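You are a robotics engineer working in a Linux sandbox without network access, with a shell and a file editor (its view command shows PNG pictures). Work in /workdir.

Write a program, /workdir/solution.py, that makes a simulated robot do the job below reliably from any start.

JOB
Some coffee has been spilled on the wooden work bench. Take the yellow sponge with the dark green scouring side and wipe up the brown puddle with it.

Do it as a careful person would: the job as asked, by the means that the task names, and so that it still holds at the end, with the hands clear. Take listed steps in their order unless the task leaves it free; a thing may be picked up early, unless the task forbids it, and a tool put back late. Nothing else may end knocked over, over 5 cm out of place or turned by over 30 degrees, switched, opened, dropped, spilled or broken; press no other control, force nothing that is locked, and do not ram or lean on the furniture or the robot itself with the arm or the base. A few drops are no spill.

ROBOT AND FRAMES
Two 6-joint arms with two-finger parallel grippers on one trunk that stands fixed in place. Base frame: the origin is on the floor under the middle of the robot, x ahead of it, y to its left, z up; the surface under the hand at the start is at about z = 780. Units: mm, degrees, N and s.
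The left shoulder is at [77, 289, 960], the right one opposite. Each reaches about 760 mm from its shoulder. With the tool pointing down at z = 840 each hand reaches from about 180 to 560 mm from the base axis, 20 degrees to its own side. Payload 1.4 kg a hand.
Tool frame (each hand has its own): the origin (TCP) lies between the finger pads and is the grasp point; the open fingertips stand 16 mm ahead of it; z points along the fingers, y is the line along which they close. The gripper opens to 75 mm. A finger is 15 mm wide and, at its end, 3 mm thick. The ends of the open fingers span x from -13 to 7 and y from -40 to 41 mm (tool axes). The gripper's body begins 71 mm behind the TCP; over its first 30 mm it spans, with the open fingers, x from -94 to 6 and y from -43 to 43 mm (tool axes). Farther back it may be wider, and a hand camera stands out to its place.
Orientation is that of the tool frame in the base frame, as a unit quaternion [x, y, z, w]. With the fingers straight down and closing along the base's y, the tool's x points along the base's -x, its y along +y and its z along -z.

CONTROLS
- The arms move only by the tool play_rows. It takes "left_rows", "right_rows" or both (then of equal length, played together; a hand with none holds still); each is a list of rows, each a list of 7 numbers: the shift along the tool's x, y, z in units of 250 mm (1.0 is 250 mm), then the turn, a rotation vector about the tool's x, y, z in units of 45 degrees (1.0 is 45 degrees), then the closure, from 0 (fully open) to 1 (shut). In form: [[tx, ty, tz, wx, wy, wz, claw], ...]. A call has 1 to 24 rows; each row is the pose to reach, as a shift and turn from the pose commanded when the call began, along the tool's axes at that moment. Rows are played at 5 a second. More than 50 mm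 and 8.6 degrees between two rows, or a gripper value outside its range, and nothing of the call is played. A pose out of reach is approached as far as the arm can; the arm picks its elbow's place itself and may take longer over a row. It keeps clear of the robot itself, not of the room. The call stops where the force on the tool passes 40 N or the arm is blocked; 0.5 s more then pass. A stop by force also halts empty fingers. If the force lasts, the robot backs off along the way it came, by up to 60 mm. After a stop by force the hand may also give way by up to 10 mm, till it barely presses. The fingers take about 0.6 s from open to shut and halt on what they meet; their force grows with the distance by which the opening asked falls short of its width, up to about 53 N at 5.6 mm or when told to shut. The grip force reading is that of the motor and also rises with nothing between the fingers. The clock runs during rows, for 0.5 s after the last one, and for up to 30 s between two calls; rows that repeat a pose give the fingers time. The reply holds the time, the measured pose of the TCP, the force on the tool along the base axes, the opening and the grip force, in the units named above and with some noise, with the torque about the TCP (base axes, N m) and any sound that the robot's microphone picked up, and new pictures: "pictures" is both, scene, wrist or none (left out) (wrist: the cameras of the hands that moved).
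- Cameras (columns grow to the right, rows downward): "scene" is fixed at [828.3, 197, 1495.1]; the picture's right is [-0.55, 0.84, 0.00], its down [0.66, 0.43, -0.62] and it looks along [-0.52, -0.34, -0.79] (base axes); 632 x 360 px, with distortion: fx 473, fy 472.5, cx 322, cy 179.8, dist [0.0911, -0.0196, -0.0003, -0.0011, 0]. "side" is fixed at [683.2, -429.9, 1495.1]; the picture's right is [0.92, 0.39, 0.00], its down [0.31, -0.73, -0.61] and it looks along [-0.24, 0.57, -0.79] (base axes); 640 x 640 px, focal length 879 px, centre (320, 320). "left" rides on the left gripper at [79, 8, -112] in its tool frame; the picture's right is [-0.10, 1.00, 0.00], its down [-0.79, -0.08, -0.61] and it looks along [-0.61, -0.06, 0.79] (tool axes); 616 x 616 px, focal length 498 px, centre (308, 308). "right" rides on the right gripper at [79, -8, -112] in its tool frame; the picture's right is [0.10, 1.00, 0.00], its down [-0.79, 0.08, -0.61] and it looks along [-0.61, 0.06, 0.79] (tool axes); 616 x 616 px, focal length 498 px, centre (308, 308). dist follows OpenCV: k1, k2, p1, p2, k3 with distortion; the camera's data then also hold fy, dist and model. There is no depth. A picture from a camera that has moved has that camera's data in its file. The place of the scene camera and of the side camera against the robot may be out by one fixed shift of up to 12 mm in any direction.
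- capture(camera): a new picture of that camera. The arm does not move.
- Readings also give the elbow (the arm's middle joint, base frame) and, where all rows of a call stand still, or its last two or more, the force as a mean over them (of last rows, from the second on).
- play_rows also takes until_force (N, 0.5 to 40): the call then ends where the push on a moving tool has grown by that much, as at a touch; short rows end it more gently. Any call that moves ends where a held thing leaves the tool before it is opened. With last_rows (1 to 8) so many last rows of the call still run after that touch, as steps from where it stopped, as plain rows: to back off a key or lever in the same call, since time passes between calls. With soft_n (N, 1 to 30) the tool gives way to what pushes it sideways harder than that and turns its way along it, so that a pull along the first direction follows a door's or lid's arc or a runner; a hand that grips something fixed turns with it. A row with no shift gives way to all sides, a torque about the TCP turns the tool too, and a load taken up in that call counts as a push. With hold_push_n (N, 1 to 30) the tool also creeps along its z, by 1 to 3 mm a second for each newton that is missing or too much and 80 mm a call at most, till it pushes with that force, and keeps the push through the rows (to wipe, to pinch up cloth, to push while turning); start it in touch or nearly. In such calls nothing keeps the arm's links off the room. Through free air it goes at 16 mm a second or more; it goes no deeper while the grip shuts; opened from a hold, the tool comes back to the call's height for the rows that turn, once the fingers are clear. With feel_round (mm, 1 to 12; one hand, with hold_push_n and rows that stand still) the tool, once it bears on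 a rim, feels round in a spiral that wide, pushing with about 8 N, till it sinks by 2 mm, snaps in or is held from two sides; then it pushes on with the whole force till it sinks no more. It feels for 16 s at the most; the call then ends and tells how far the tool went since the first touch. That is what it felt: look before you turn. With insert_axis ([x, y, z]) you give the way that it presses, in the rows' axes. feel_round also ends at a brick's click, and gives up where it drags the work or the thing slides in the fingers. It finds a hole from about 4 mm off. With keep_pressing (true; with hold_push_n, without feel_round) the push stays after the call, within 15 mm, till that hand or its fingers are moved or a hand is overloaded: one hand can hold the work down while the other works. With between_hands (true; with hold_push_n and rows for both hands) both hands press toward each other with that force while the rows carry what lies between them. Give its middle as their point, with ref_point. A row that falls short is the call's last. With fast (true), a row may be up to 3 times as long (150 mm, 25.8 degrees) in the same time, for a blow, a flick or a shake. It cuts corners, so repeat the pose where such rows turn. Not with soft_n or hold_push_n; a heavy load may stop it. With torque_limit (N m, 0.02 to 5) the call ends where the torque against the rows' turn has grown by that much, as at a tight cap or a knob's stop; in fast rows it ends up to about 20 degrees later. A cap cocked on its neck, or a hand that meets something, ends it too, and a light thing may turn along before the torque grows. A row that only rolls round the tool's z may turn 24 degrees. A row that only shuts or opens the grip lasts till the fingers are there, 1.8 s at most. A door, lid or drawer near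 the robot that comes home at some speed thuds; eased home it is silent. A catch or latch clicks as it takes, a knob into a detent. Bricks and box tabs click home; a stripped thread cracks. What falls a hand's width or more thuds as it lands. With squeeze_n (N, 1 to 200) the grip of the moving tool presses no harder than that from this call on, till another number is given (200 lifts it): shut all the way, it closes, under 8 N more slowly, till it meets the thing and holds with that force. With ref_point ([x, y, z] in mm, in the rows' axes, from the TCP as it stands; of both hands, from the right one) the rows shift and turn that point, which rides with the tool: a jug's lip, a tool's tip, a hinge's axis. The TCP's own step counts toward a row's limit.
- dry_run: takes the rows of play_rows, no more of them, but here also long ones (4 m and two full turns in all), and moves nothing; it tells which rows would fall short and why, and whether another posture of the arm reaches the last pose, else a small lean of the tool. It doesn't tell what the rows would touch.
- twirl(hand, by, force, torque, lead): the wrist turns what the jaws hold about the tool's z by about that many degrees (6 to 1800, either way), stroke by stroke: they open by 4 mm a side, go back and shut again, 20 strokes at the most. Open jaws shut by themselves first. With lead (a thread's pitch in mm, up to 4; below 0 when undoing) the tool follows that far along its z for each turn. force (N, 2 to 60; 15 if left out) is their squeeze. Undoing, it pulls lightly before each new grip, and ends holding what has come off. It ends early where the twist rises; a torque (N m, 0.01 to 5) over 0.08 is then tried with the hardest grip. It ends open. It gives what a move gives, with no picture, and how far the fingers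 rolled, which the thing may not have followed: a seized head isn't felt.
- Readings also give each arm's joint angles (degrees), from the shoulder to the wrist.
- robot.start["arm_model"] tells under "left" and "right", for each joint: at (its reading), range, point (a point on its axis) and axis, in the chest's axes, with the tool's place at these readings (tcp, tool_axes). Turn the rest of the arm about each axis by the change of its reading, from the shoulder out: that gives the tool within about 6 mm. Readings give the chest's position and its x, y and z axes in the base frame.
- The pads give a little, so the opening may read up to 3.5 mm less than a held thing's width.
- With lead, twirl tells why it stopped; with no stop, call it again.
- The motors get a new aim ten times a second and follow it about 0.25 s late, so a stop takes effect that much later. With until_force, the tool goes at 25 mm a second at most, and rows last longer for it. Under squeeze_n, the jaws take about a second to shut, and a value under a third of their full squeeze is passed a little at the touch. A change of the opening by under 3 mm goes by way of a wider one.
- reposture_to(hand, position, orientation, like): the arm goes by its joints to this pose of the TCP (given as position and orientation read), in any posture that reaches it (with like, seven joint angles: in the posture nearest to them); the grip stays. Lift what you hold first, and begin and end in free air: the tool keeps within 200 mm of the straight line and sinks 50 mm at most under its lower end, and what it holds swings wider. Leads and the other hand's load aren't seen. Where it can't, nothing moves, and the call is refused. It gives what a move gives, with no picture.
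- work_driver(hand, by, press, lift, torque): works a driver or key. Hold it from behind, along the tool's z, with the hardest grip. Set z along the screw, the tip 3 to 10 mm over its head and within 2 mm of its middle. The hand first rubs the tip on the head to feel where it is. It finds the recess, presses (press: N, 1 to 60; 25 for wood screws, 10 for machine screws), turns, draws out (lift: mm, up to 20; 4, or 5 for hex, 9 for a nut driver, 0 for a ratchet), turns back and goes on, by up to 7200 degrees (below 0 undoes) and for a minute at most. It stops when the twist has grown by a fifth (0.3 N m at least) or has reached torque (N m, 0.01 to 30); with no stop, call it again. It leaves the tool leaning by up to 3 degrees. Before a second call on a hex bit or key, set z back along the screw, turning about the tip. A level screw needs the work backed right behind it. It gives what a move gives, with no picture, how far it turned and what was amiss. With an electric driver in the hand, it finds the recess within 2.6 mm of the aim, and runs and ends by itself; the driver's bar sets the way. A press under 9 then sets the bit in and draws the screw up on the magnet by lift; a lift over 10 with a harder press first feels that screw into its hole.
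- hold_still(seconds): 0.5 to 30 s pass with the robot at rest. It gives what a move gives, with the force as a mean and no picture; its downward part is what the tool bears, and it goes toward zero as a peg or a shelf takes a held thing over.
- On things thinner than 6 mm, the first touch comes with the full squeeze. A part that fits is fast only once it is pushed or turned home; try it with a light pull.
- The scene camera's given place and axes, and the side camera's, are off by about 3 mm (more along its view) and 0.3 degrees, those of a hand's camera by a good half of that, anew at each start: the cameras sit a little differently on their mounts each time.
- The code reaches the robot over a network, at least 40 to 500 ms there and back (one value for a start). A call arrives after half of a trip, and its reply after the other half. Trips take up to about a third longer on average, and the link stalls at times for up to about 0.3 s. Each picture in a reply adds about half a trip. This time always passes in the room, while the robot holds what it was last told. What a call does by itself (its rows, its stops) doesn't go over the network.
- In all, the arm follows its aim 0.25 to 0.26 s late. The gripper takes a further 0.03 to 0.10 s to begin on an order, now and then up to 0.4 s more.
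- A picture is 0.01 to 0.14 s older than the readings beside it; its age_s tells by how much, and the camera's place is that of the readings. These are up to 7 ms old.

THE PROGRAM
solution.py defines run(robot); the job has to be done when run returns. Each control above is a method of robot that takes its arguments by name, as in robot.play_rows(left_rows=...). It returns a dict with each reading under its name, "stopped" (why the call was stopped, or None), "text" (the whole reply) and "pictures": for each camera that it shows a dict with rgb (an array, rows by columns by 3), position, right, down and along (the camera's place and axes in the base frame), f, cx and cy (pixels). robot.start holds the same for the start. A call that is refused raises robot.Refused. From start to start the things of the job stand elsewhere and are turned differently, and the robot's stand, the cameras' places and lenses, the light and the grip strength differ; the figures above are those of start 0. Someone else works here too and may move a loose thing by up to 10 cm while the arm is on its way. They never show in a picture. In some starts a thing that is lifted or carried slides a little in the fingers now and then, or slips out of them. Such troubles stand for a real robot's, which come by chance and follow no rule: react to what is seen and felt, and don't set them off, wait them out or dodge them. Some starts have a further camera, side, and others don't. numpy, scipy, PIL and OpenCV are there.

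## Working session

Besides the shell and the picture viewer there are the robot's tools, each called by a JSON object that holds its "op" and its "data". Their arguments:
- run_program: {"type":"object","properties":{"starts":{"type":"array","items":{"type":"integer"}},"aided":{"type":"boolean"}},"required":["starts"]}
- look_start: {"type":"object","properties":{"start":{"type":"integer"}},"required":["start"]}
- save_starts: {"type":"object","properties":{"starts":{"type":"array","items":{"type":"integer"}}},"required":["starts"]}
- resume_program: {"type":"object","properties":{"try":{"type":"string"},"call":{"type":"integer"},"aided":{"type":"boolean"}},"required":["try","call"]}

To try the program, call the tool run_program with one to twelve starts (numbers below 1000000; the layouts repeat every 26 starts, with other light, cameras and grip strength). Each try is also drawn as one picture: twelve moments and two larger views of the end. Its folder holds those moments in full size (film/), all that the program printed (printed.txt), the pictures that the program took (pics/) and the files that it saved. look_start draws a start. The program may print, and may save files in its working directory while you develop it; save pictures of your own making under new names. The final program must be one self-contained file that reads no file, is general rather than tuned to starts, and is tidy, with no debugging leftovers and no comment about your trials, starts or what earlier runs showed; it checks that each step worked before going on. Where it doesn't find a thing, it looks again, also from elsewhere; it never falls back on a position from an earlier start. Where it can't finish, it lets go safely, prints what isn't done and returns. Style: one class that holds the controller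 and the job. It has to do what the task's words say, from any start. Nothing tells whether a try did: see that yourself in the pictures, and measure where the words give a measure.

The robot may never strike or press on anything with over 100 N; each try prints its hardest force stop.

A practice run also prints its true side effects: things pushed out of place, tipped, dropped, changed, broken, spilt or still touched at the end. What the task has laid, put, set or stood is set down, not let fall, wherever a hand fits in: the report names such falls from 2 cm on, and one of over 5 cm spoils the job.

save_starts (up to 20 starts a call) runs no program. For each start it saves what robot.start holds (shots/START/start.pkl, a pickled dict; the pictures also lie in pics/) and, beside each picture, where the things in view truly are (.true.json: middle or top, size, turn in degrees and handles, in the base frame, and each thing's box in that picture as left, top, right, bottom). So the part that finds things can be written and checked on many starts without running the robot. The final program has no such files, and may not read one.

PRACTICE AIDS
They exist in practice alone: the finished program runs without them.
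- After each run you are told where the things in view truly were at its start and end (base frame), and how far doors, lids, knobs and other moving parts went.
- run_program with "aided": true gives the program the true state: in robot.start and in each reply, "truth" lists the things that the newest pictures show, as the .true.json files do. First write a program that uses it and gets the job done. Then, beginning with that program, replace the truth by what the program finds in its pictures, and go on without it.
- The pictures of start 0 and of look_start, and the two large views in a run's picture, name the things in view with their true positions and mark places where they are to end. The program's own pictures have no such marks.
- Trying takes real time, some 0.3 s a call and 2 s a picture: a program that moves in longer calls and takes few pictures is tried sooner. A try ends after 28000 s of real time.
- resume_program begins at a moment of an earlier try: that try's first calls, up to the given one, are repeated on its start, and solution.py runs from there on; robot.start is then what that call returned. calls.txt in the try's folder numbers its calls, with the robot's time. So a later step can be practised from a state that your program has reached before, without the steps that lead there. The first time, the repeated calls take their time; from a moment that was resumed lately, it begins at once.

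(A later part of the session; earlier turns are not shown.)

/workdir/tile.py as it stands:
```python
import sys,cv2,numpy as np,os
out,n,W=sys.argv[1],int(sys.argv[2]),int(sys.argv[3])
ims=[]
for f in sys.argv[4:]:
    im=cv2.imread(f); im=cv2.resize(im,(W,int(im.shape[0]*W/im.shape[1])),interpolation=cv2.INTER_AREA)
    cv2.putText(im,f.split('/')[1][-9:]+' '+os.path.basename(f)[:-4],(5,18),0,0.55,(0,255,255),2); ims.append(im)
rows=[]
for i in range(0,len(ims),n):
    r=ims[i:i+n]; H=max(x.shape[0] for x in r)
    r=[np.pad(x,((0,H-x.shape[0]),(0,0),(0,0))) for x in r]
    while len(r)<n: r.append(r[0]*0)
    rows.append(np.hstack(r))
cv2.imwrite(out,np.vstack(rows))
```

View /workdir/pics/u5.png

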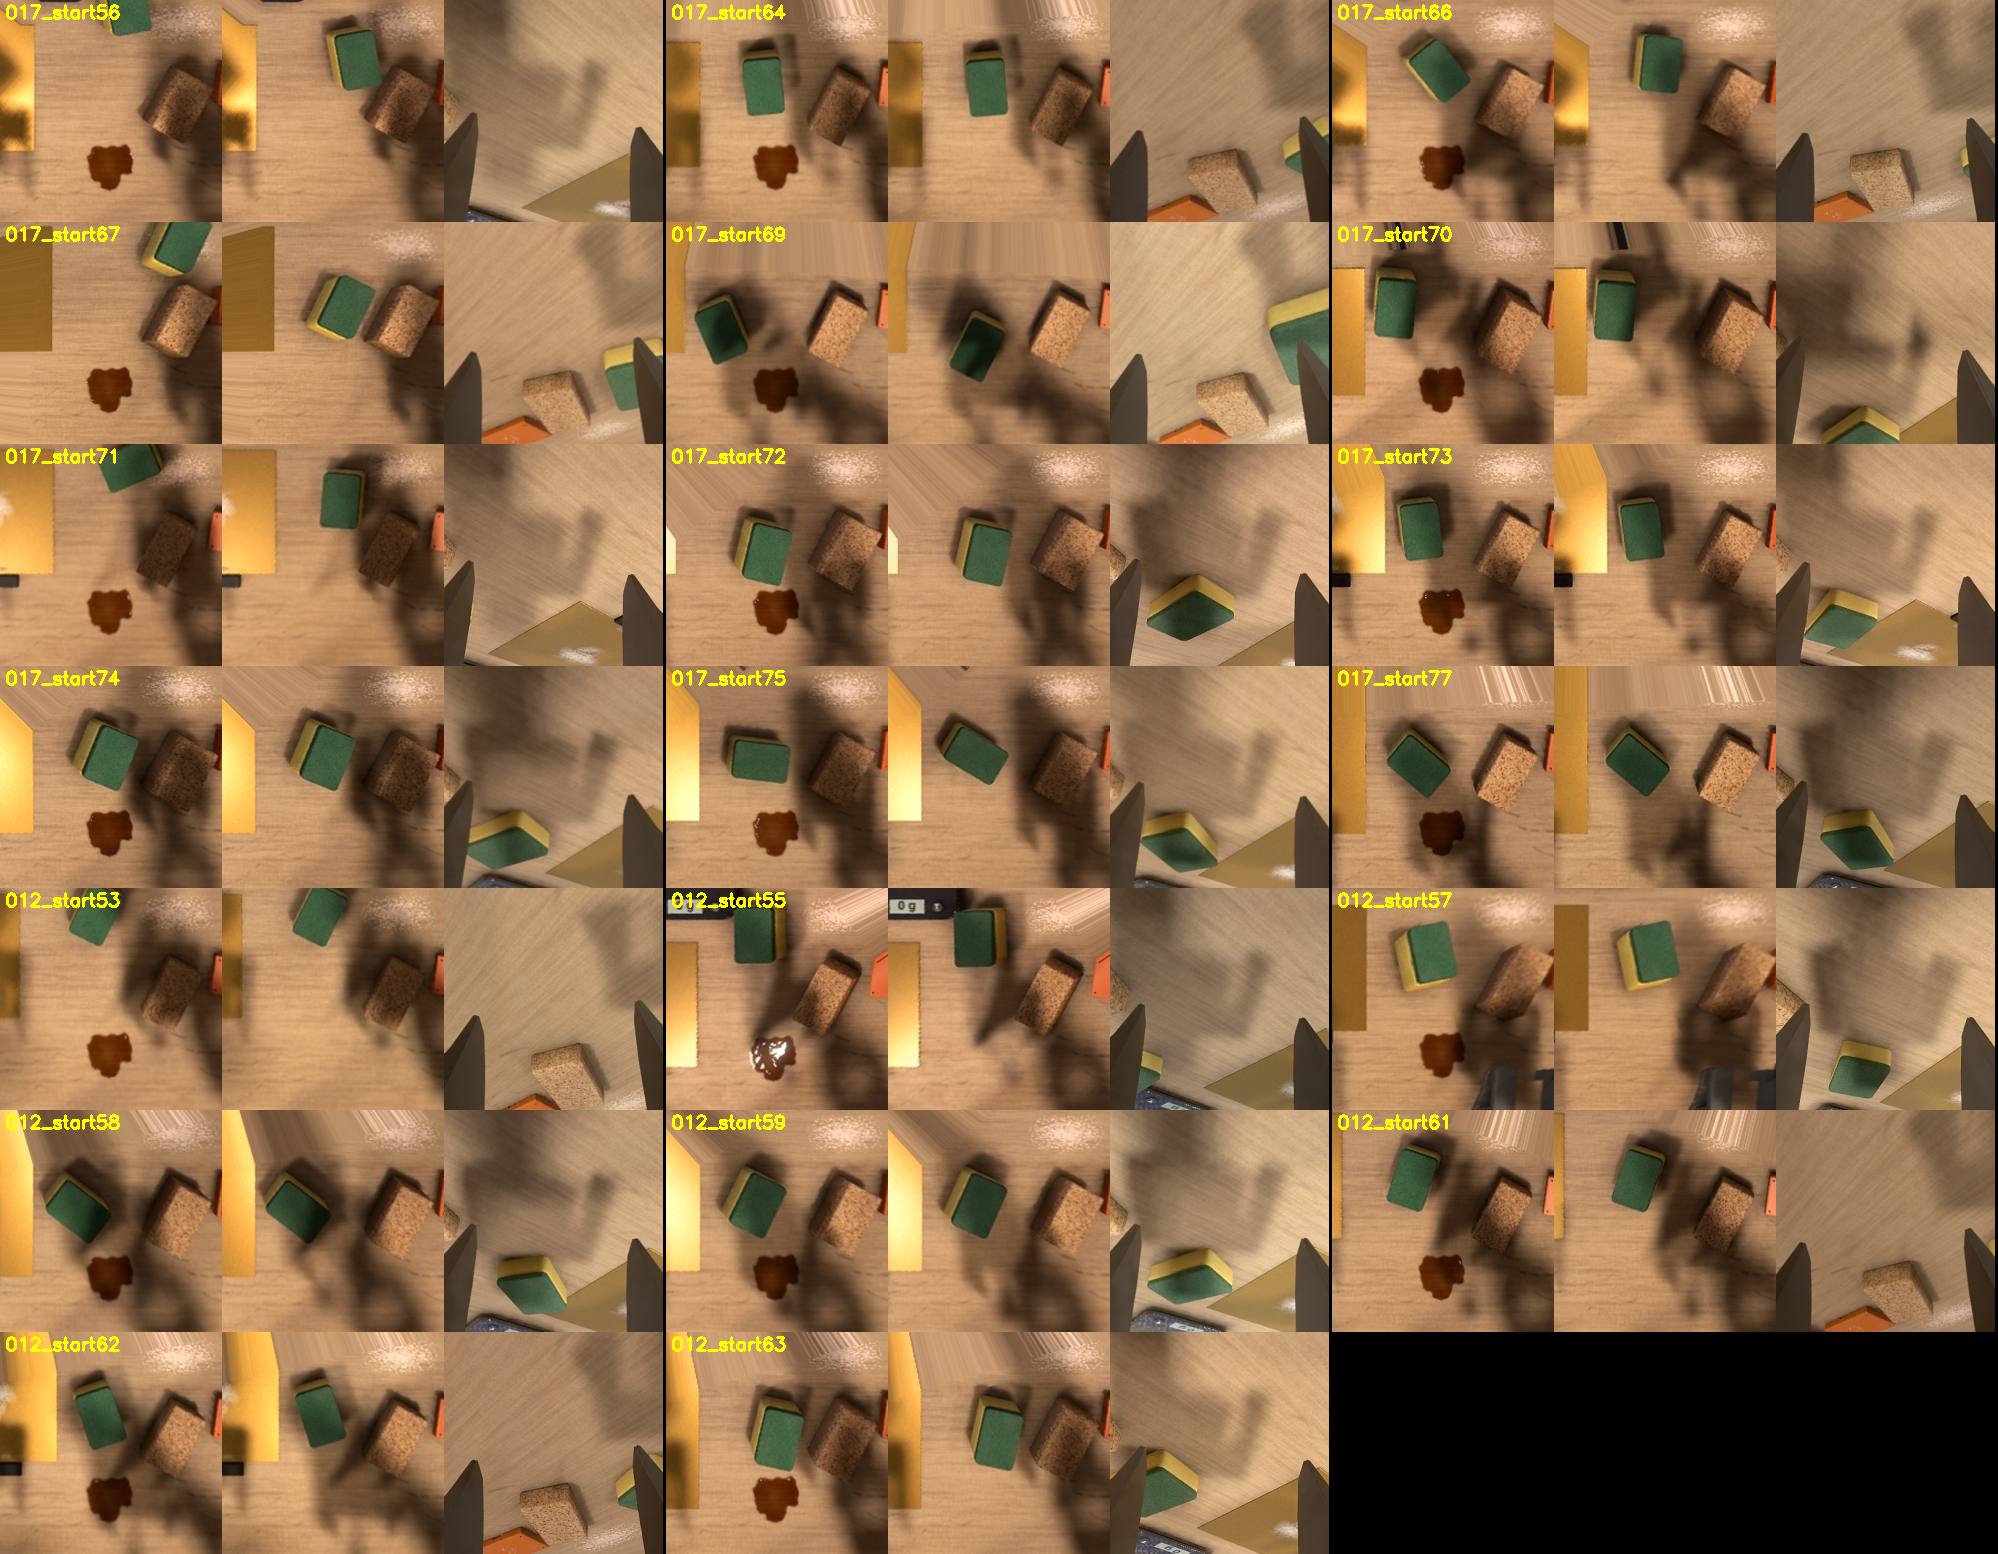

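```bash
cd /workdir && grep -n -B6 -A6 "40 N\|force" runs/017_start71/dbg.txt | cut -c1-230; echo; echo 74; grep -A26 "grasp (" runs/017_start74/dbg.txt | head -30 | cut -c1-150; echo 73;  grep -A14 "grasp (" runs/017_start73/dbg.txt | cut -c1-150; echo 69; grep "plan_place\|survey\|fit_level" runs/017_start69/dbg.txt
```

```text
263-[152]     r 7 t 251.2 [412.5 -19.9 799.9] F [-4.6, -5.2, 1.4] gap 52.6 5.0 stopped in row 5 (right hand): the held thing left the tool; the commanded pose is now the measured one stopped in row 5 (right hand): the held thing l
264-[153]     r 6 t 253.9 [385.4 -36.8 796.9] F [3.3, 3.9, 1.0] gap 51.7 9.1 
265-[154]     r 2 t 255.7 [373.3 -42.5 797.3] F [4.6, 4.2, -1.0] gap 47.1 7.3 
266-[155]     r 7 t 258.6 [398.5 -79.9 796.3] F [-4.1, -3.4, 3.9] gap 47.1 7.8 
267-[156]     r 1 t 260.3 [398.1 -81.5 796.5] F [0.7, 1.4, -0.2] gap 47.5 7.3 
268-[157]     r 1 t 261.9 [394.9 -86.  796.6] F [4.4, 4.0, 0.1] gap 52.6 4.5 
269:[158]     r 9 t 264.1 [415.  -76.2 796.8] F [0.2, 1.6, 1.1] gap 47.3 6.5 stopped in row 8 (right hand): the force on the tool passed its limit at 40 N (the readings are from after the stop); the commanded pose is now the measu
270:[159]     r 5 t 265.2 [416.8 -73.8 797.6] F [4.2, 2.8, -0.4] gap 52.3 5.5 stopped in row 2 (right hand): the held thing left the tool; the commanded pose is now the measured one stops so far: 1, the hardest at 40 N stopped in 
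271:[160]     r 4 t 267.5 [441.6 -61.5 796.4] F [-3.0, -2.3, 3.9] gap 48.1 7.8  stops so far: 1, the hardest at 40 N
272:[161]     r 6 t 270.0 [428.2 -24.5 797.3] F [-1.0, -2.7, 1.5] gap 47.2 6.7  stops so far: 1, the hardest at 40 N
273:[162]     r 1 t 271.0 [428.3 -23.1 798.5] F [3.4, 2.2, 0.1] gap 52.8 4.2 stopped in row 1 (right hand): the held thing left the tool; the commanded pose is now the measured one stops so far: 1, the hardest at 40 N stopped in r
274:[163]     r 6 t 273.6 [445.3 -50.  797.4] F [2.5, 3.4, 1.0] gap 47.4 7.6  stops so far: 1, the hardest at 40 N
275:[164]     r 2 t 275.7 [447.3 -62.3 796.9] F [0.3, 2.4, 1.8] gap 47.5 7.3  stops so far: 1, the hardest at 40 N
276:[165]     r 7 t 278.5 [403.6 -81.4 796.9] F [3.4, 1.8, -0.6] gap 47.0 7.0  stops so far: 1, the hardest at 40 N
277:[166]     r 2 t 279.7 [401.9 -82.1 798.3] F [-3.1, -2.9, 0.8] gap 52.3 5.0 stopped in row 2 (right hand): the held thing left the tool; the commanded pose is now the measured one stops so far: 1, the hardest at 40 N stopped in
278:[167]     r 7 t 282.7 [380.2 -43.5 797.1] F [1.0, 0.0, 1.0] gap 47.8 7.1  stops so far: 1, the hardest at 40 N
279:[168]     r 1 t 284.3 [377.7 -41.4 797.4] F [2.5, 0.7, -1.5] gap 48.0 7.7  stops so far: 1, the hardest at 40 N
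280-[168] wipe () -> True 
281-[168] plan_place (Place([614.4 -80.9] -6.2), (0, 39, 2), 3) -> Place([614.4 -80.9] -6.2) 
282:[169]     r 7 t 286.8 [374.9 -43.3 844. ] F [3.8, 3.4, -0.4] gap 52.7 4.9  stops so far: 1, the hardest at 40 N
283:[170]     r 2 t 288.8 [375.4 -42.8 852.1] F [-0.7, -0.9, 0.2] gap 52.7 5.5  stops so far: 1, the hardest at 40 N
284:[171]     r 12 t 292.8 [611.2 -79.1 853.9] F [-2.1, -1.8, 0.3] gap 47.2 7.1  stops so far: 1, the hardest at 40 N
285-[171] carry_home () -> True 
286-[172]     capture {'camera': 'scene'}
287-[172] find_traces  -> mask(0 at 0) 
288-[172] coffee_left (<generator object Wiper.fixed_pictures a) -> False 
289:[173]     r 7 t 296.2 [612.7 -77.7 802.4] F [7.4, 4.0, -0.3] gap 48.1 6.9  stops so far: 1, the hardest at 40 N
290:[174]     r 3 t 297.8 [611.7 -79.  800.7] F [-5.5, -2.6, 0.4] gap 74.7 0.1  stops so far: 1, the hardest at 40 N
291:[175]     r 7 t 300.1 [609.5 -79.6 867. ] F [-0.2, -0.2, -2.3] gap 74.7 0.0  stops so far: 1, the hardest at 40 N
292-[175] release () -> None 
293:[176]     r 10 t 303.1 [ 339.7 -100.2  913.7] F [5.0, 3.5, 1.0] gap 74.7 0.0  stops so far: 1, the hardest at 40 N
294-[177]     capture {'camera': 'right'}
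295:[178]     r 7 t 305.9 [ 344.2 -200.5  961.9] F [-6.2, -1.5, -2.6] gap 74.7 0.1  stops so far: 1, the hardest at 40 N
296:[179]     l 8 t 308.4 [312.  118.9 965.3] F [-4.2, 3.9, -2.6] gap 74.8 0.2  stops so far: 1, the hardest at 40 N
297-[180]     capture {'camera': 'scene'}
298-[180] find_traces  -> mask(0 at 0) 
299-[180] find_traces  -> mask(0 at 0) 
300-[180] coffee_left ((pic, pic)) -> False 
301-[180] bench_is_clean () -> True 

74
[16] grasp (Place([555.2 -80.6] -22.2), (0, 33, 2)) -> True 
[16] plan_strokes () -> (Place([ 363.2 -100. ] 19.6), Place([415.  -81.5] 19.6), Place([ 428.5 -119.4] 19.6), Place([ 376.7 -137.9] 19.6)) 
[17]     r 6 t 22.2 [552.8 -80.4 841.1] F [3.6, 2.1, -1.7] gap 49.8 5.3 
[18]     r 2 t 23.3 [552.2 -80.9 851.2] F [3.3, 1.1, -2.8] gap 49.6 5.3 
[19]     r 10 t 26.1 [ 362.4 -103.4  850.3] F [5.4, 3.2, -1.0] gap 49.6 5.4 
[20]     r 8 t 28.4 [365.8 -99.7 801.5] F [-3.4, -3.0, 8.8] gap 50.1 6.0 
[21]     r 7 t 30.5 [409.1 -82.9 798.8] F [-10.5, -5.2, 7.0] gap 49.9 6.0 
[22]     r 7 t 32.6 [381.1 -92.2 801.9] F [5.2, 3.1, 0.5] gap 49.9 5.1 
[23]     r 3 t 34.0 [359.9 -99.9 801.9] F [5.1, 2.4, 0.5] gap 49.9 5.7 
[24]     r 6 t 35.9 [ 379.4 -125.1  801.1] F [-5.2, 0.4, 3.8] gap 49.9 5.0 
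[25]     r 2 t 37.1 [ 382.1 -135.7  801. ] F [3.1, 4.7, 1.7] gap 49.9 5.0 
[26]     r 1 t 38.0 [ 378.4 -139.5  801.4] F [4.5, 6.1, 0.3] gap 49.9 5.5 
[27]     r 10 t 40.8 [ 387.7 -133.5  798.8] F [-15.4, -6.5, 18.8] gap 49.8 5.6 
[28]     r 6 t 42.7 [ 392.7 -131.6  799. ] F [-17.6, -7.8, 23.0] gap 50.1 6.4 
[29]     r 8 t 45.0 [ 386.3 -126.1  800.9] F [-6.0, -9.1, 21.1] gap 49.4 0.9 
[30]     hold_still {'seconds': 0.5}
[31]     hold_still {'seconds': 0.5}
[32]     hold_still {'seconds': 0.5}
[32] wipe () -> False 
[32] plan_place (Place([555.7 -84.2] -22.8), (0, 33, 2), 3) -> Place([555.7 -84.2] -22.8) 
[32] carry_home () -> False 
[33]     r 3 t 50.2 [ 389.6 -135.9  803.9] F [-7.1, -11.5, 22.9] gap 74.0 0.1 
[34]     r 10 t 53.0 [ 386.7 -136.   877. ] F [0.9, 0.9, -2.2] gap 75.3 0.0 
[34] release () -> None 
[35]     r 5 t 54.9 [ 305.8 -247.2 1016.5] F [-4.3, -1.2, -3.3] gap 75.3 0.0 
[36]     l 8 t 57.2 [ 255.8   87.1 1006.9] F [-2.5, 2.8, -1.2] gap 75.2 0.1 
[37]     capture {'camera': 'scene'}
--
[52] grasp (Place([ 389.  -124.8] 37.1), (0, 30, 2)) -> True 
[52] plan_strokes () -> (Place([373.  -96.5] 19.6), Place([424.8 -78. ] 19.6), Place([ 438.4 -115.9] 19.6), Place([ 386.6 -134.4] 19.6)) 
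73
[20] grasp (Place([560.  -18.6] 6.6), (0, 36, 2)) -> True 
[20] plan_strokes () -> (Place([373.4 -53.9] 14.4), Place([426.6 -40.3] 14.4), Place([436.1 -77.2] 14.4), Place([382.8 -90.8] 14.4)) 
[21]     r 5 t 22.4 [559.2 -16.9 805.8] F [5.1, 3.1, 0.3] gap 52.8 3.9 stopped in row 2 (right hand): the held thing left the tool; the commanded pose
[22]     r 5 t 23.3 [559.6 -17.  805.9] F [-3.3, -2.5, 0.2] gap 52.3 5.1 stopped in row 2 (right hand): the held thing left the tool; the commanded po
[23]     r 5 t 24.1 [559.9 -17.3 806.4] F [-7.5, -4.6, 0.2] gap 52.3 4.0 stopped in row 2 (right hand): the held thing left the tool; the commanded po
[24]     r 5 t 25.0 [558.8 -14.7 808.1] F [7.5, 5.4, -1.0] gap 50.9 9.9 stopped in row 2 (right hand): the held thing left the tool; the commanded pos
[25]     r 10 t 26.0 [557.1 -13.7 812.2] F [-9.0, -8.2, 1.5] gap 52.4 3.6 stopped in row 2 (right hand): the held thing left the tool; the commanded p
[26]     r 10 t 26.9 [557.3 -12.9 814.2] F [-8.6, -5.6, 1.1] gap 53.0 3.5 stopped in row 2 (right hand): the held thing left the tool; the commanded p
[27]     r 10 t 27.7 [556.8 -13.9 815.1] F [2.4, 2.2, -0.3] gap 53.0 3.5 stopped in row 2 (right hand): the held thing left the tool; the commanded po
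[28]     r 10 t 28.6 [556.  -13.1 816.8] F [6.6, 4.7, -0.5] gap 50.6 9.9 stopped in row 2 (right hand): the held thing left the tool; the commanded po
[28] wipe () -> False 
[28] plan_place (Place([560.  -18.7] 6.8), (0, 36, 2), 3) -> Place([560.  -18.7] 6.8) 
[29]     r 4 t 29.6 [554.3 -13.8 815.6] F [-3.4, -2.8, 1.0] gap 51.6 7.8 stopped in row 2 (right hand): the held thing left the tool; the commanded po
[30]     r 4 t 30.5 [553.2 -15.1 814.7] F [-5.1, -3.8, -0.2] gap 52.4 4.1 stopped in row 2 (right hand): the held thing left the tool; the commanded p
[31]     r 4 t 31.3 [553.1 -15.3 815.5] F [6.9, 6.4, -1.2] gap 53.0 3.7 stopped in row 2 (right hand): the held thing left the tool; the commanded pos
69
[1] fit_level (pic, 0.5) -> Place([521.6  50.3] 23.1) 
[1] survey () -> Place([521.6  50.3] 23.1) 
[8] fit_level (pic, 0.5) -> Place([521.6  50.3] 23.1) 
[79] plan_place (Place([519.6  52.5] 23.6), (0, 30, 2), 3) -> Place([519.6  52.5] 23.6) 
```

```bash
cd /workdir && grep -n "squeeze" *.py | head; for r in runs/00[1-4]*; do echo $r; grep -i -h "gap\|squeeze" $r/printed.txt | tail -12 | cut -c1-170; done 2>/dev/null | head -70; tail -28 runs/017_start69/dbg.txt | cut -c1-140 | head -18; ls runs/017_start74/film
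```

```text
runs/003_start16
7 over t 17.0 cmd [408.  -45.  842.1] err [-0.2  0.1 -5.5] [-0.4  0.8  0.3] F [3.6, 2.6, -0.9] gap 0.3 39.0 None
8 press t 18.4 cmd [408.  -45.  827.1] err [1.8 2.  4.9] [ 0.8 -0.4  0.4] F [-0.5, -0.4, 1.8] gap 0.3 39.0 None
9 press t 19.7 cmd [408.  -45.  822.1] err [0.8 1.7 4.9] [ 0.6 -0.2  0.3] F [0.4, 0.4, 2.0] gap 0.3 39.0 None
10 press t 21.0 cmd [408.  -45.  817.1] err [2.1 2.8 6.5] [ 0.8 -0.5  0.3] F [0.6, -1.1, 1.6] gap 0.3 39.6 None
11 press t 22.3 cmd [408.  -45.  812.1] err [2.7 3.7 7.6] [ 0.9 -0.6  0.3] F [1.5, 0.2, 2.2] gap 0.3 38.8 None
12 press t 23.6 cmd [408.  -45.  807.1] err [3.1 4.7 9.5] [ 1.3 -0.9  0.4] F [0.4, 0.8, 1.9] gap 0.3 39.0 None
13 press t 24.9 cmd [408.  -45.  802.1] err [ 4.5  5.9 12.4] [ 1.5 -1.3  0.3] F [0.0, -0.2, 3.5] gap 0.3 39.6 None
14 press t 26.3 cmd [408.  -45.  797.1] err [ 5.7  7.  15.3] [ 1.8 -1.7  0.3] F [-0.9, 0.8, 5.4] gap 0.2 39.4 None
15 press t 27.6 cmd [408.  -45.  792.1] err [ 7.2  8.2 17.2] [ 2.  -2.1  0.3] F [-1.9, -0.6, 6.4] gap 0.2 39.0 None
16 press t 28.9 cmd [408.  -45.  787.1] err [ 8.6  9.6 19.4] [ 2.4 -2.4  0.3] F [-1.3, -0.5, 7.6] gap 0.2 39.2 None
17 up t 30.0 cmd [408.  -45.  847.1] err [ -6.2  -2.9 -10.9] [-0.7  1.1  0.3] F [1.8, -0.9, -3.6] gap 0.3 38.9 None
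18 away t 31.8 cmd [ 308.  -125.   907.1] err [ 3.5  3.3 -1.4] [0.4 0.  0.4] F [4.4, 3.1, -0.3] gap 0.3 39.3 None
runs/004_start12
54 creep t 59.8 cmd [324.  48. 860.] err [ 7.2  5.6 -4.7] [-0.8 -0.2 -1.1] F [0.7, -1.4, -0.7] gap 75.0 0.0 None
55 creep t 60.7 cmd [324.  46. 860.] err [ 6.8  7.2 -4.8] [-0.8 -0.2 -1.1] F [-0.6, 1.1, -0.8] gap 75.0 0.0 None
56 creep t 61.6 cmd [324.  44. 860.] err [ 8.1  6.  -2.7] [-1.1 -0.6 -1.2] F [-2.0, 5.6, -0.6] gap 75.0 0.0 None
57 creep t 62.5 cmd [324.  42. 860.] err [ 9.1  6.3 -1. ] [-1.4 -0.7 -1.3] F [-2.1, 2.3, 0.4] gap 75.0 0.1 None
58 creep t 63.4 cmd [324.  40. 860.] err [ 8.4  5.8 -0.8] [-1.5 -0.7 -1.3] F [-1.0, 3.9, 1.6] gap 75.0 0.0 None
59 creep t 64.3 cmd [324.  38. 860.] err [ 7.6  5.3 -0.4] [-1.6 -0.6 -1.5] F [-2.4, 3.5, 0.3] gap 75.0 0.1 None
60 creep t 65.2 cmd [324.  36. 860.] err [ 7.9  5.3 -0.3] [-1.6 -0.6 -1.5] F [-1.2, 3.0, 0.3] gap 75.0 0.1 None
61 creep t 66.1 cmd [324.  34. 860.] err [7.8 5.  0. ] [-1.6 -0.5 -1.4] F [-1.3, 3.9, -0.7] gap 75.0 0.1 None
62 creep t 67.0 cmd [324.  32. 860.] err [ 7.4  5.7 -0.1] [-1.6 -0.5 -1.4] F [-1.6, 3.4, -1.3] gap 75.0 0.0 None
63 creep t 67.8 cmd [324.  30. 860.] err [7.4 5.4 0. ] [-1.6 -0.4 -1.4] F [-2.1, 3.3, -0.4] gap 75.0 0.1 None
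64 creep t 68.7 cmd [324.  28. 860.] err [7.6 5.3 0. ] [-1.6 -0.5 -1.4] F [-0.3, 2.0, -1.5] gap 75.0 0.0 None
65 creep t 69.6 cmd [324.  26. 860.] err [ 7.4  4.8 -0.7] [-1.6 -0.4 -1.5] F [-3.2, 6.1, -0.8] gap 75.0 0.0 None
runs/004_start13
54 creep t 66.1 cmd [324.  54. 860.] err [ 47.2  16.2 -15. ] [-7.5 -1.3 -7.2] F [1.2, -0.5, -1.0] gap 75.0 0.1 None
55 creep t 67.1 cmd [324.  52. 860.] err [ 46.3  16.9 -14.8] [-7.5 -1.3 -7.5] F [0.3, 0.5, -1.3] gap 75.0 0.0 None
56 creep t 68.2 cmd [324.  50. 860.] err [ 46.9  17.3 -13.8] [-7.6 -1.4 -7.5] F [-1.2, 2.2, -1.5] gap 75.0 0.1 None
57 creep t 69.2 cmd [324.  48. 860.] err [ 47.9  16.6 -11.8] [-7.9 -1.7 -7.6] F [-1.8, 2.3, 0.4] gap 75.0 0.0 None
58 creep t 70.2 cmd [324.  46. 860.] err [ 47.   16.3 -11. ] [-8.1 -1.7 -7.8] F [-2.3, 3.4, 0.1] gap 75.0 0.0 None
59 creep t 71.2 cmd [324.  44. 860.] err [47.6 16.  -9.4] [-8.4 -1.9 -7.7] F [-3.9, 4.0, 0.0] gap 75.0 0.0 None
60 creep t 72.2 cmd [324.  42. 860.] err [46.6 15.5 -9.4] [-8.4 -1.9 -7.7] F [-1.5, 3.6, 1.0] gap 75.0 0.0 None
61 creep t 73.1 cmd [324.  40. 860.] err [46.5 16.  -9.5] [-8.4 -1.9 -7.7] F [-2.6, 2.5, 0.1] gap 75.0 0.0 None
62 creep t 74.1 cmd [324.  38. 860.] err [46.4 15.7 -9. ] [-8.3 -1.9 -7.8] F [-1.0, 1.9, 0.7] gap 75.0 0.1 None
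63 creep t 75.1 cmd [324.  36. 860.] err [46.4 16.7 -8.1] [-8.3 -1.9 -7.8] F [-2.2, 3.7, 0.8] gap 75.0 0.0 None
64 creep t 76.1 cmd [324.  34. 860.] err [45.5 17.3 -8. ] [-8.3 -1.9 -7.8] F [-1.7, 3.3, 0.4] gap 75.0 0.0 None
65 creep t 77.1 cmd [324.  32. 860.] err [45.6 16.4 -7.4] [-8.4 -1.9 -7.7] F [-1.5, 2.8, 0.4] gap 75.0 0.0 None
runs/004_start16
54 creep t 57.1 cmd [324. -23. 860.] err [  1.1 -17.    0.9] [-0.  -0.2 -0.1] F [1.7, 0.3, -0.7] gap 74.9 0.0 None
55 creep t 57.9 cmd [324. -25. 860.] err [  1.1 -15.1   0.8] [-0.  -0.2 -0.1] F [1.8, 2.3, 0.5] gap 74.9 0.0 None
56 creep t 59.0 cmd [324. -27. 860.] err [  0.6 -15.7  -1. ] [-0.2  0.  -0.3] F [3.5, 4.1, -0.1] gap 74.9 0.0 None
57 creep t 59.8 cmd [324. -29. 860.] err [ -0.1 -15.6  -2.3] [-0.5  0.2 -0.1] F [1.4, 3.6, 0.2] gap 74.9 0.1 None
58 creep t 60.6 cmd [324. -31. 860.] err [  0.  -15.3  -1.9] [-0.5  0.2 -0.1] F [1.4, 2.9, -0.8] gap 74.9 0.0 None
59 creep t 61.5 cmd [324. -33. 860.] err [ -0.9 -16.5  -2.2] [-0.6  0.3 -0. ] F [1.9, 4.2, -1.0] gap 74.9 0.1 None
60 creep t 62.3 cmd [324. -35. 860.] err [ -0.5 -15.8  -3.3] [-0.6  0.3 -0. ] F [1.9, 3.6, -0.7] gap 74.9 0.1 None
61 creep t 63.2 cmd [324. -37. 860.] err [ -0.5 -16.3  -3.3] [-0.7  0.2 -0.2] F [1.2, 3.8, 0.2] gap 74.9 0.1 None
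62 creep t 64.0 cmd [324. -39. 860.] err [ -0.1 -16.1  -1.9] [-0.6  0.2 -0.3] F [1.8, 4.4, -0.9] gap 74.9 0.1 None
63 creep t 64.9 cmd [324. -41. 860.] err [  0.  -16.2  -2.4] [-0.6  0.4 -0.3] F [1.6, 3.2, -0.8] gap 74.9 0.0 None
64 creep t 65.7 cmd [324. -43. 860.] err [  0.1 -15.2  -1.8] [-0.5  0.2 -0.2] F [2.6, 3.9, -0.4] gap 74.9 0.1 None
65 creep t 66.6 cmd [324. -45. 860.] err [  0.1 -14.9  -1.1] [-0.5  0.2 -0.2] F [1.4, 4.0, -0.8] gap 74.9 0.0 None
runs/004_start18
54 creep t 52.5 cmd [324.  11. 860.] err [-98.5 -20.3  67.1] [0.3 0.9 0.2] F [1.1, 1.2, 0.9] gap 75.1 0.1 None
55 creep t 53.3 cmd [324.   9. 860.] err [-98.2 -18.5  67. ] [0.3 0.9 0.2] F [1.1, 3.2, -0.8] gap 75.1 0.0 None
56 creep t 54.1 cmd [324.   7. 860.] err [-98.6 -19.3  64.9] [-0.2  1.1  0.2] F [0.5, 3.2, 0.4] gap 75.1 0.0 None
57 creep t 54.9 cmd [324.   5. 860.] err [-99.  -19.2  65.5] [-0.1  1.2  0.1] F [0.6, 3.4, 0.6] gap 75.1 0.1 None
58 creep t 55.6 cmd [324.   3. 860.] err [-99.2 -18.9  65.1] [-0.1  1.2  0.1] F [0.8, 2.8, 0.4] gap 75.1 0.0 None
59 creep t 56.4 cmd [324.   1. 860.] err [-99.3 -18.8  65. ] [-0.1  1.2  0.1] F [0.1, 3.5, -0.1] gap 75.1 0.0 None
60 creep t 57.2 cmd [324.  -1. 860.] err [-98.8 -19.9  65.4] [-0.1  1.   0.1] F [-0.2, 4.1, 0.5] gap 75.1 0.1 None
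61 creep t 58.0 cmd [324.  -3. 860.] err [-98.8 -18.8  65.1] [-0.1  1.   0.1] F [-0.1, 3.5, 0.3] gap 75.1 0.1 None
62 creep t 58.8 cmd [324.  -5. 860.] err [-98.7 -18.7  65.2] [-0.1  1.   0.1] F [0.5, 3.7, -0.3] gap 75.1 0.1 None
63 creep t 59.5 cmd [324.  -7. 860.] err [-98.5 -19.2  64.9] [-0.1  1.   0.1] F [0.3, 4.6, 1.3] gap 75.1 0.1 None
64 creep t 60.3 cmd [324.  -9. 860.] err [-98.3 -19.3  65.4] [-0.2  1.  -0.1] F [0.1, 4.5, 0.5] gap 75.1 0.0 None
65 creep t 61.1 cmd [324. -11. 860.] err [-98.2 -19.8  65.3] [-0.1  1.   0.1] F [-0.2, 4.2, 0.0] gap 75.1 0.0 None
[74]     l 1 t 103.1 [388.3 -65.2 802.6] F [4.7, -3.2, 1.7] gap 49.4 4.8 
[75]     l 1 t 103.9 [388.1 -62.3 803. ] F [3.8, -3.9, 1.5] gap 49.4 4.9 
[76]     l 5 t 105.5 [378.5 -29.3 802.6] F [3.2, -4.8, 1.5] gap 49.4 4.5 
[77]     l 3 t 106.7 [369.5  -8.2 802.5] F [3.3, -3.4, 1.0] gap 49.4 5.3 
[78]     l 7 t 108.7 [398.   -1.8 800.7] F [-6.5, 1.9, 4.4] gap 49.4 5.6 
[79]     l 2 t 109.7 [407.4   6.  801.5] F [-6.0, 1.6, 3.0] gap 49.4 5.4 
[79] wipe () -> True 
[79] plan_place (Place([519.6  52.5] 23.6), (0, 30, 2), 3) -> Place([519.6  52.5] 23.6) 
[80]     l 7 t 111.9 [404.9   9.1 842.6] F [-1.8, 2.8, -1.4] gap 49.6 4.5 
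[81]     l 2 t 112.9 [404.8   9.6 850.9] F [0.1, 1.4, -2.3] gap 49.6 4.5 
[82]     l 13 t 116.4 [517.   51.5 854.6] F [3.0, -1.1, 0.4] gap 49.6 4.3 
[82] carry_home () -> True 
[83]     capture {'camera': 'scene'}
[83] find_traces  -> mask(0 at 0) 
[83] coffee_left (<generator object Wiper.fixed_pictures a) -> False 
[84]     l 7 t 118.7 [518.8  49.6 806.3] F [-6.8, 4.6, 1.4] gap 49.6 4.8 
[85]     l 3 t 120.5 [518.5  49.3 806.8] F [0.0, -0.4, 0.5] gap 74.5 0.0 
[86]     l 7 t 122.5 [516.9  51.9 870.4] F [4.4, -3.1, -0.6] gap 74.5 0.1 
00_0s.png
01_9s.png
02_26s.png
03_45s.png
04_57s.png
05_72s.png
06_96s.png
07_115s.png
08_136s.png
09_162s.png
10_184s.png
11_198s.png
```

```bash
cd /workdir && tail -11 runs/017_start69/dbg.txt | cut -c1-140; ls runs/017_start69/film runs/017_start69/pics | tr '\n' ' '; python tile.py pics/u6.png 4 480 runs/017_start69/film/0[7-9]* runs/017_start69/film/1* runs/017_start74/film/0[2-4]*
```

```text
[86]     l 7 t 122.5 [516.9  51.9 870.4] F [4.4, -3.1, -0.6] gap 74.5 0.1 
[86] release () -> None 
[87]     l 10 t 125.1 [346.6  19.8 911.5] F [4.8, -4.1, -0.8] gap 74.5 0.1 
[88]     capture {'camera': 'left'}
[89]     l 7 t 127.3 [341.4 192.4 960.5] F [-1.4, 0.1, -2.3] gap 74.5 0.1 
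[90]     r 8 t 129.5 [ 251.4 -100.6 1015.9] F [-4.5, -3.8, -3.3] gap 75.1 0.1 
[91]     capture {'camera': 'scene'}
[91] find_traces  -> mask(0 at 0) 
[91] find_traces  -> mask(0 at 0) 
[91] coffee_left ((pic, pic)) -> False 
[91] bench_is_clean () -> True 
runs/017_start69/film: 00_0s.png 01_6s.png 02_20s.png 03_32s.png 04_43s.png 05_61s.png 06_71s.png 07_88s.png 08_98s.png 09_110s.png 10_125s.png 11_130s.png  runs/017_start69/pics: 000_left.json 000_left.png 000_right.json 000_right.png 000_scene.json 000_scene.png 000_side.json 000_side.png 001_scene.json 001_scene.png 004_left.json 004_left.png 007_left.json 007_left.png 009_scene.json 009_scene.png 011_left.json 011_left.png 013_left.json 013_left.png 017_left.json 017_left.png 103_scene.json 103_scene.png 109_left.json 109_left.png 112_scene.json 112_scene.png 
```

View /workdir/pics/u6.png

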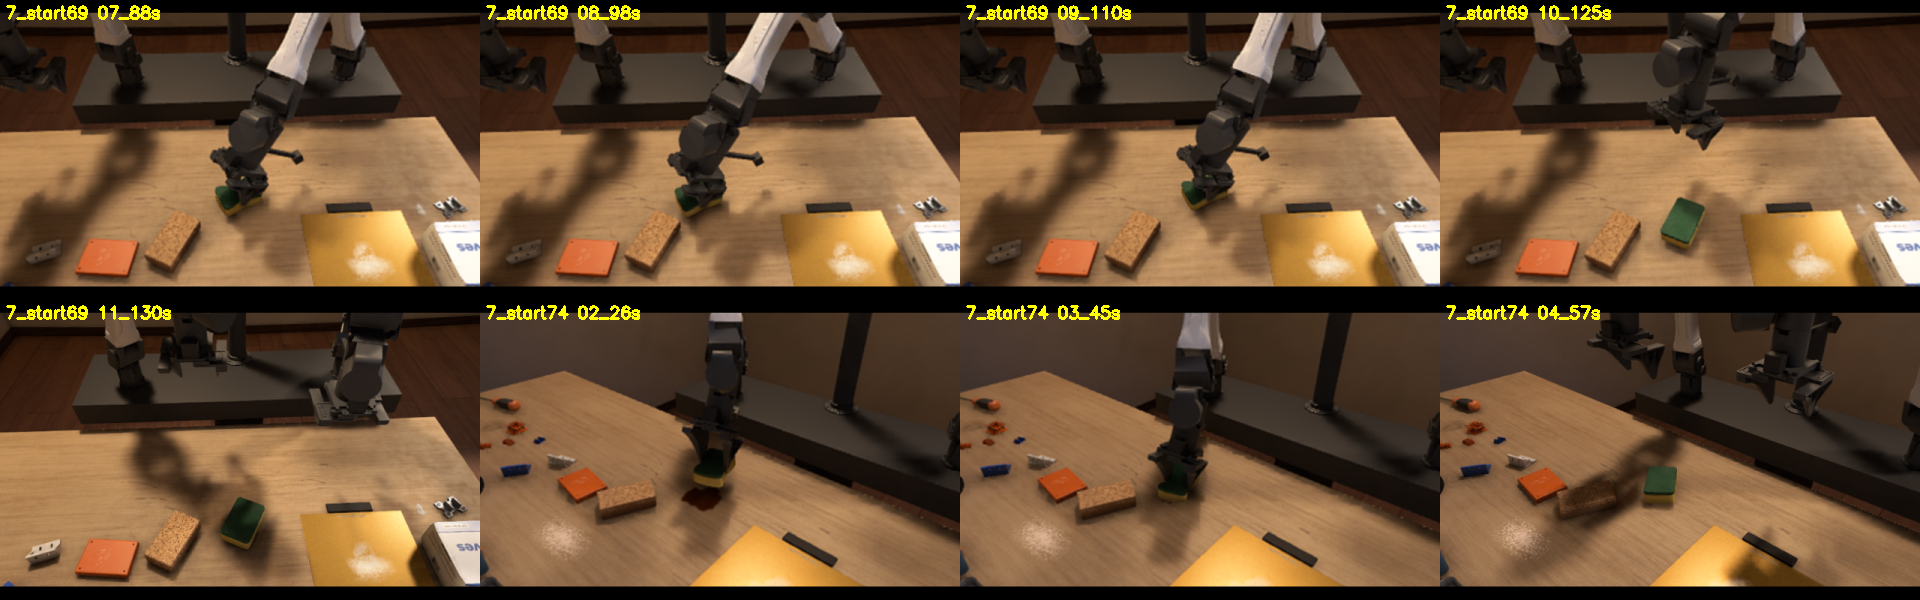

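```bash
cd /workdir && cat > solution.py <<'EOF'
import numpy as np
from scipy.spatial.transform import Rotation
def run(robot):
    s=robot.start; h='left' if s['left_position'][2]<s['right_position'][2] else 'right'
    def show(r): print(r['time'], r[h+'_position'],r[h+'_force'], r[h+'_finger_gap'], r[h+'_grip_force'], r['stopped'], [(x['centre'],x.get('top_z')) for x in r.get('truth',[]) if x['name']=='sponge'])
    show(s)
    for c in (h,'side','scene'):
        r=robot.capture(camera=c); print([(x['centre'],x.get('top_z')) for x in r.get('truth',[]) if x['name']=='sponge'])
EOF
```

```text
(no output)
```

{"op": "resume_program", "data": {"try": "017_start69", "call": 86, "aided": true}}

```text
start 69: the program ran to its end; ended at 123 s after 3 calls; force stops 0; side effects: sponge is still touched; picture: runs/018_start69/film.png
truly, at the start (base frame, mm): sponge middle [524.0, 47.0, 796.0]; build plate middle [574.0, 227.0, 783.0], turned -90.0 degrees; resin gimbal plate middle [470.0, 447.0, 790.0], turned -70.0 degrees; sanding block middle [525.0, -155.0, 795.0], turned -28.0 degrees; box of nitrile gloves middle [600.0, 457.0, 813.0], turned -90.0 degrees; printed cover middle [550.0, -280.0, 787.0], turned -98.0 degrees
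truly, at the end (base frame, mm): sponge middle [532.0, 41.0, 838.0]; build plate middle [574.0, 227.0, 783.0], turned -90.0 degrees; sanding block middle [525.0, -155.0, 795.0], turned -28.0 degrees; bench scale tare button middle [764.0, 62.0, 799.0], slid to -0.0 (shut 0.0, open 2.0); printed bracket middle [525.0, -405.0, 793.0], turned -75.0 degrees; printed cover middle [550.0, -280.0, 787.0], turned -98.0 degrees; bench scale middle [850.0, 117.0, 789.0], turned -90.0 degrees; charger start button middle [769.0, -224.0, 808.0], slid to -0.0 (shut 0.0, open 2.0); steel charging tray middle [870.0, -110.0, 791.0], turned -90.0 degrees; printed bracket middle [610.0, -450.0, 793.0], turned -35.0 degrees; failed print middle [520.0, -650.0, 791.0], turned -80.0 degrees; charger mode dial middle [760.0, -276.0, 808.0], turned to 0.0 degrees (shut 0.0, open 180.0); resin gimbal plate middle [470.0, 447.0, 790.0], turned -70.0 degrees; box of nitrile gloves middle [600.0, 457.0, 813.0], turned -90.0 degrees; battery charger middle [830.0, -250.0, 807.0], turned -90.0 degrees
truly, parts that move: bench scale tare button slides from 0 (shut) to 2 (open) mm: -0 at the start, -0 to -0 on the way, -0 at the end; charger start button slides from 0 (shut) to 2 (open) mm: -0 at the start, -0 to -0 on the way, -0 at the end; charger mode dial turns from 0 (shut) to 180 (open) degrees: 0 at the start, 0 to 0 on the way, 0 at the end
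122.5 [521.9, 48.6, 871.1] [4.3, -4.0, -0.8] 74.4 0.1 None [([532.0, 41.0, 838.0], 869.0)]
[([531.0, 41.0, 838.0], 868.0)]
[([532.0, 41.0, 838.0], 869.0)]
[([532.0, 41.0, 838.0], 868.0)]
```

{"op": "resume_program", "data": {"try": "017_start74", "call": 28, "aided": true}}

```text
start 74: the program ran to its end; ended at 44 s after 3 calls; force stops 0; side effects: sponge is still touched; picture: runs/019_start74/film.png
truly, at the start (base frame, mm): sponge middle [556.0, -75.0, 796.0]; sanding block middle [525.0, -205.0, 795.0], turned -28.0 degrees; build plate middle [507.0, 150.0, 783.0], turned -90.0 degrees; printed cover middle [550.0, -330.0, 787.0], turned -98.0 degrees; printed bracket middle [525.0, -455.0, 793.0], turned -75.0 degrees; resin gimbal plate middle [403.0, 370.0, 790.0], turned -70.0 degrees; box of nitrile gloves middle [533.0, 380.0, 813.0], turned -90.0 degrees
truly, at the end (base frame, mm): sponge middle [392.0, -127.0, 797.0]; sanding block middle [525.0, -205.0, 795.0], turned -28.0 degrees; resin gimbal plate middle [403.0, 370.0, 790.0], turned -70.0 degrees; printed cover middle [550.0, -330.0, 787.0], turned -98.0 degrees; build plate middle [507.0, 150.0, 783.0], turned -90.0 degrees; box of nitrile gloves middle [533.0, 380.0, 813.0], turned -90.0 degrees; bench scale tare button middle [697.0, -15.0, 799.0], slid to -0.0 (shut 0.0, open 2.0); printed bracket middle [525.0, -455.0, 793.0], turned -75.0 degrees; charger start button middle [769.0, -274.0, 808.0], slid to -0.0 (shut 0.0, open 2.0); charger mode dial middle [760.0, -326.0, 808.0], turned to 0.0 degrees (shut 0.0, open 180.0); bench scale middle [783.0, 40.0, 789.0], turned -90.0 degrees; printed bracket middle [610.0, -500.0, 793.0], turned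 -35.0 degrees; wash tub middle [673.0, 370.0, 825.0], turned -90.0 degrees
truly, parts that move: bench scale tare button slides from 0 (shut) to 2 (open) mm: -0 at the start, -0 to -0 on the way, -0 at the end; charger start button slides from 0 (shut) to 2 (open) mm: -0 at the start, -0 to -0 on the way, -0 at the end; charger mode dial turns from 0 (shut) to 180 (open) degrees: 0 at the start, 0 to 0 on the way, 0 at the end
42.7 [395.8, -127.8, 794.5] [-18.1, -8.1, 22.9] 50.1 6.0 None [([391.0, -128.0, 797.0], 820.0)]
[([391.0, -128.0, 797.0], 820.0)]
[([391.0, -127.0, 797.0], 820.0)]
[([392.0, -127.0, 797.0], 820.0)]
```

```bash
cd /workdir && python tile.py pics/u7.png 3 600 $(ls runs/018_start69/pics/*.png | tail -3) $(ls runs/019_start74/pics/*.png | tail -3); grep -v "plan_\|capture" runs/017_start74/dbg.txt | head -30 | cut -c1-150
```

```text
[1] find_puddle (pic) -> mask(4720 at [ 405.6 -104.5]) 
[1] fit_level (pic, 0.5) -> Place([555.2 -80.6] -22.2) 
[1] survey () -> Place([555.2 -80.6] -22.2) 
[2]     l 8 t 2.7 [280.  399.1 999.8] F [-3.3, -1.1, -2.2] gap 75.2 0.1 
[2] work_with (right) -> None 
[3]     r 8 t 5.1 [ 470.7 -118.9  930.5] F [-7.4, -2.9, -2.8] gap 74.7 0.1 
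[4] fit_free  -> Pose([552.3 -72.7 803.9] yaw -22.4 tilt 3.5) tcp in sponge [-65.2 -72.  124. ]
[4] calibrate  -> None shift [-3.  -3.7  5.5] twist [-3.  -1.8  0.3]
[5]     r 5 t 7.2 [ 327.5 -149.8  915.3] F [4.3, 1.3, 2.6] gap 74.7 0.0 
[6] find_puddle (pic) -> mask(3032 at [404.7 -94. ]) 
[7]     r 5 t 9.2 [ 303.5 -246.  1020.4] F [-4.2, -0.3, -4.0] gap 74.7 0.0 
[8] fit_level (pic, 0.5) -> Place([555.3 -80.5] -21.9) 
[8] look_closely (Place([555.2 -80.6] -22.2)) -> True 
[9]     r 17 t 13.7 [534.2 -72.9 868.1] F [-10.3, -8.5, -0.7] gap 74.7 0.0 
[10] fit_free  -> Pose([554.6 -82.  813.4] yaw -22.6 tilt 0.1) tcp in sponge [-22.4   0.6  54.7]
[10] calibrate  -> None shift [-3.  -3.6  4.1] twist [-3.1 -1.7  0.3]
[11]     r 2 t 15.2 [550.8 -81.  848.4] F [-13.3, -6.4, -0.2] gap 74.7 0.1 
[12] fit_free  -> Pose([555.7 -84.2 811.5] yaw -22.8 tilt 0.1) tcp in sponge [-5.7  1.  36.9]
[12] calibrate  -> None shift [-3.  -3.6  4.6] twist [-3.2 -1.7  0.3]
[12] hover (Place([555.2 -80.6] -22.2), (0, 33, 2), 1.5) -> Place([555.7 -84.2] -22.8) 
[13]     r 6 t 17.5 [554.6 -79.6 809.4] F [0.6, 0.4, 1.4] gap 74.7 0.0 
[14]     r 1 t 18.4 [554.7 -79.7 805.8] F [-0.2, 0.8, 2.2] gap 74.7 0.0 
[15] fit_free  -> Pose([554.8 -83.6 811.6] yaw -22.7 tilt 0.4) tcp in sponge [-1.7  3.6 -5.8]
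[16]     r 3 t 20.3 [554.8 -79.3 804.4] F [-4.2, -2.3, 1.6] gap 49.8 5.6 
[16] grasp (Place([555.2 -80.6] -22.2), (0, 33, 2)) -> True 
[17]     r 6 t 22.2 [552.8 -80.4 841.1] F [3.6, 2.1, -1.7] gap 49.8 5.3 
[18]     r 2 t 23.3 [552.2 -80.9 851.2] F [3.3, 1.1, -2.8] gap 49.6 5.3 
[19]     r 10 t 26.1 [ 362.4 -103.4  850.3] F [5.4, 3.2, -1.0] gap 49.6 5.4 
[20]     r 8 t 28.4 [365.8 -99.7 801.5] F [-3.4, -3.0, 8.8] gap 50.1 6.0 
[21]     r 7 t 30.5 [409.1 -82.9 798.8] F [-10.5, -5.2, 7.0] gap 49.9 6.0 
```

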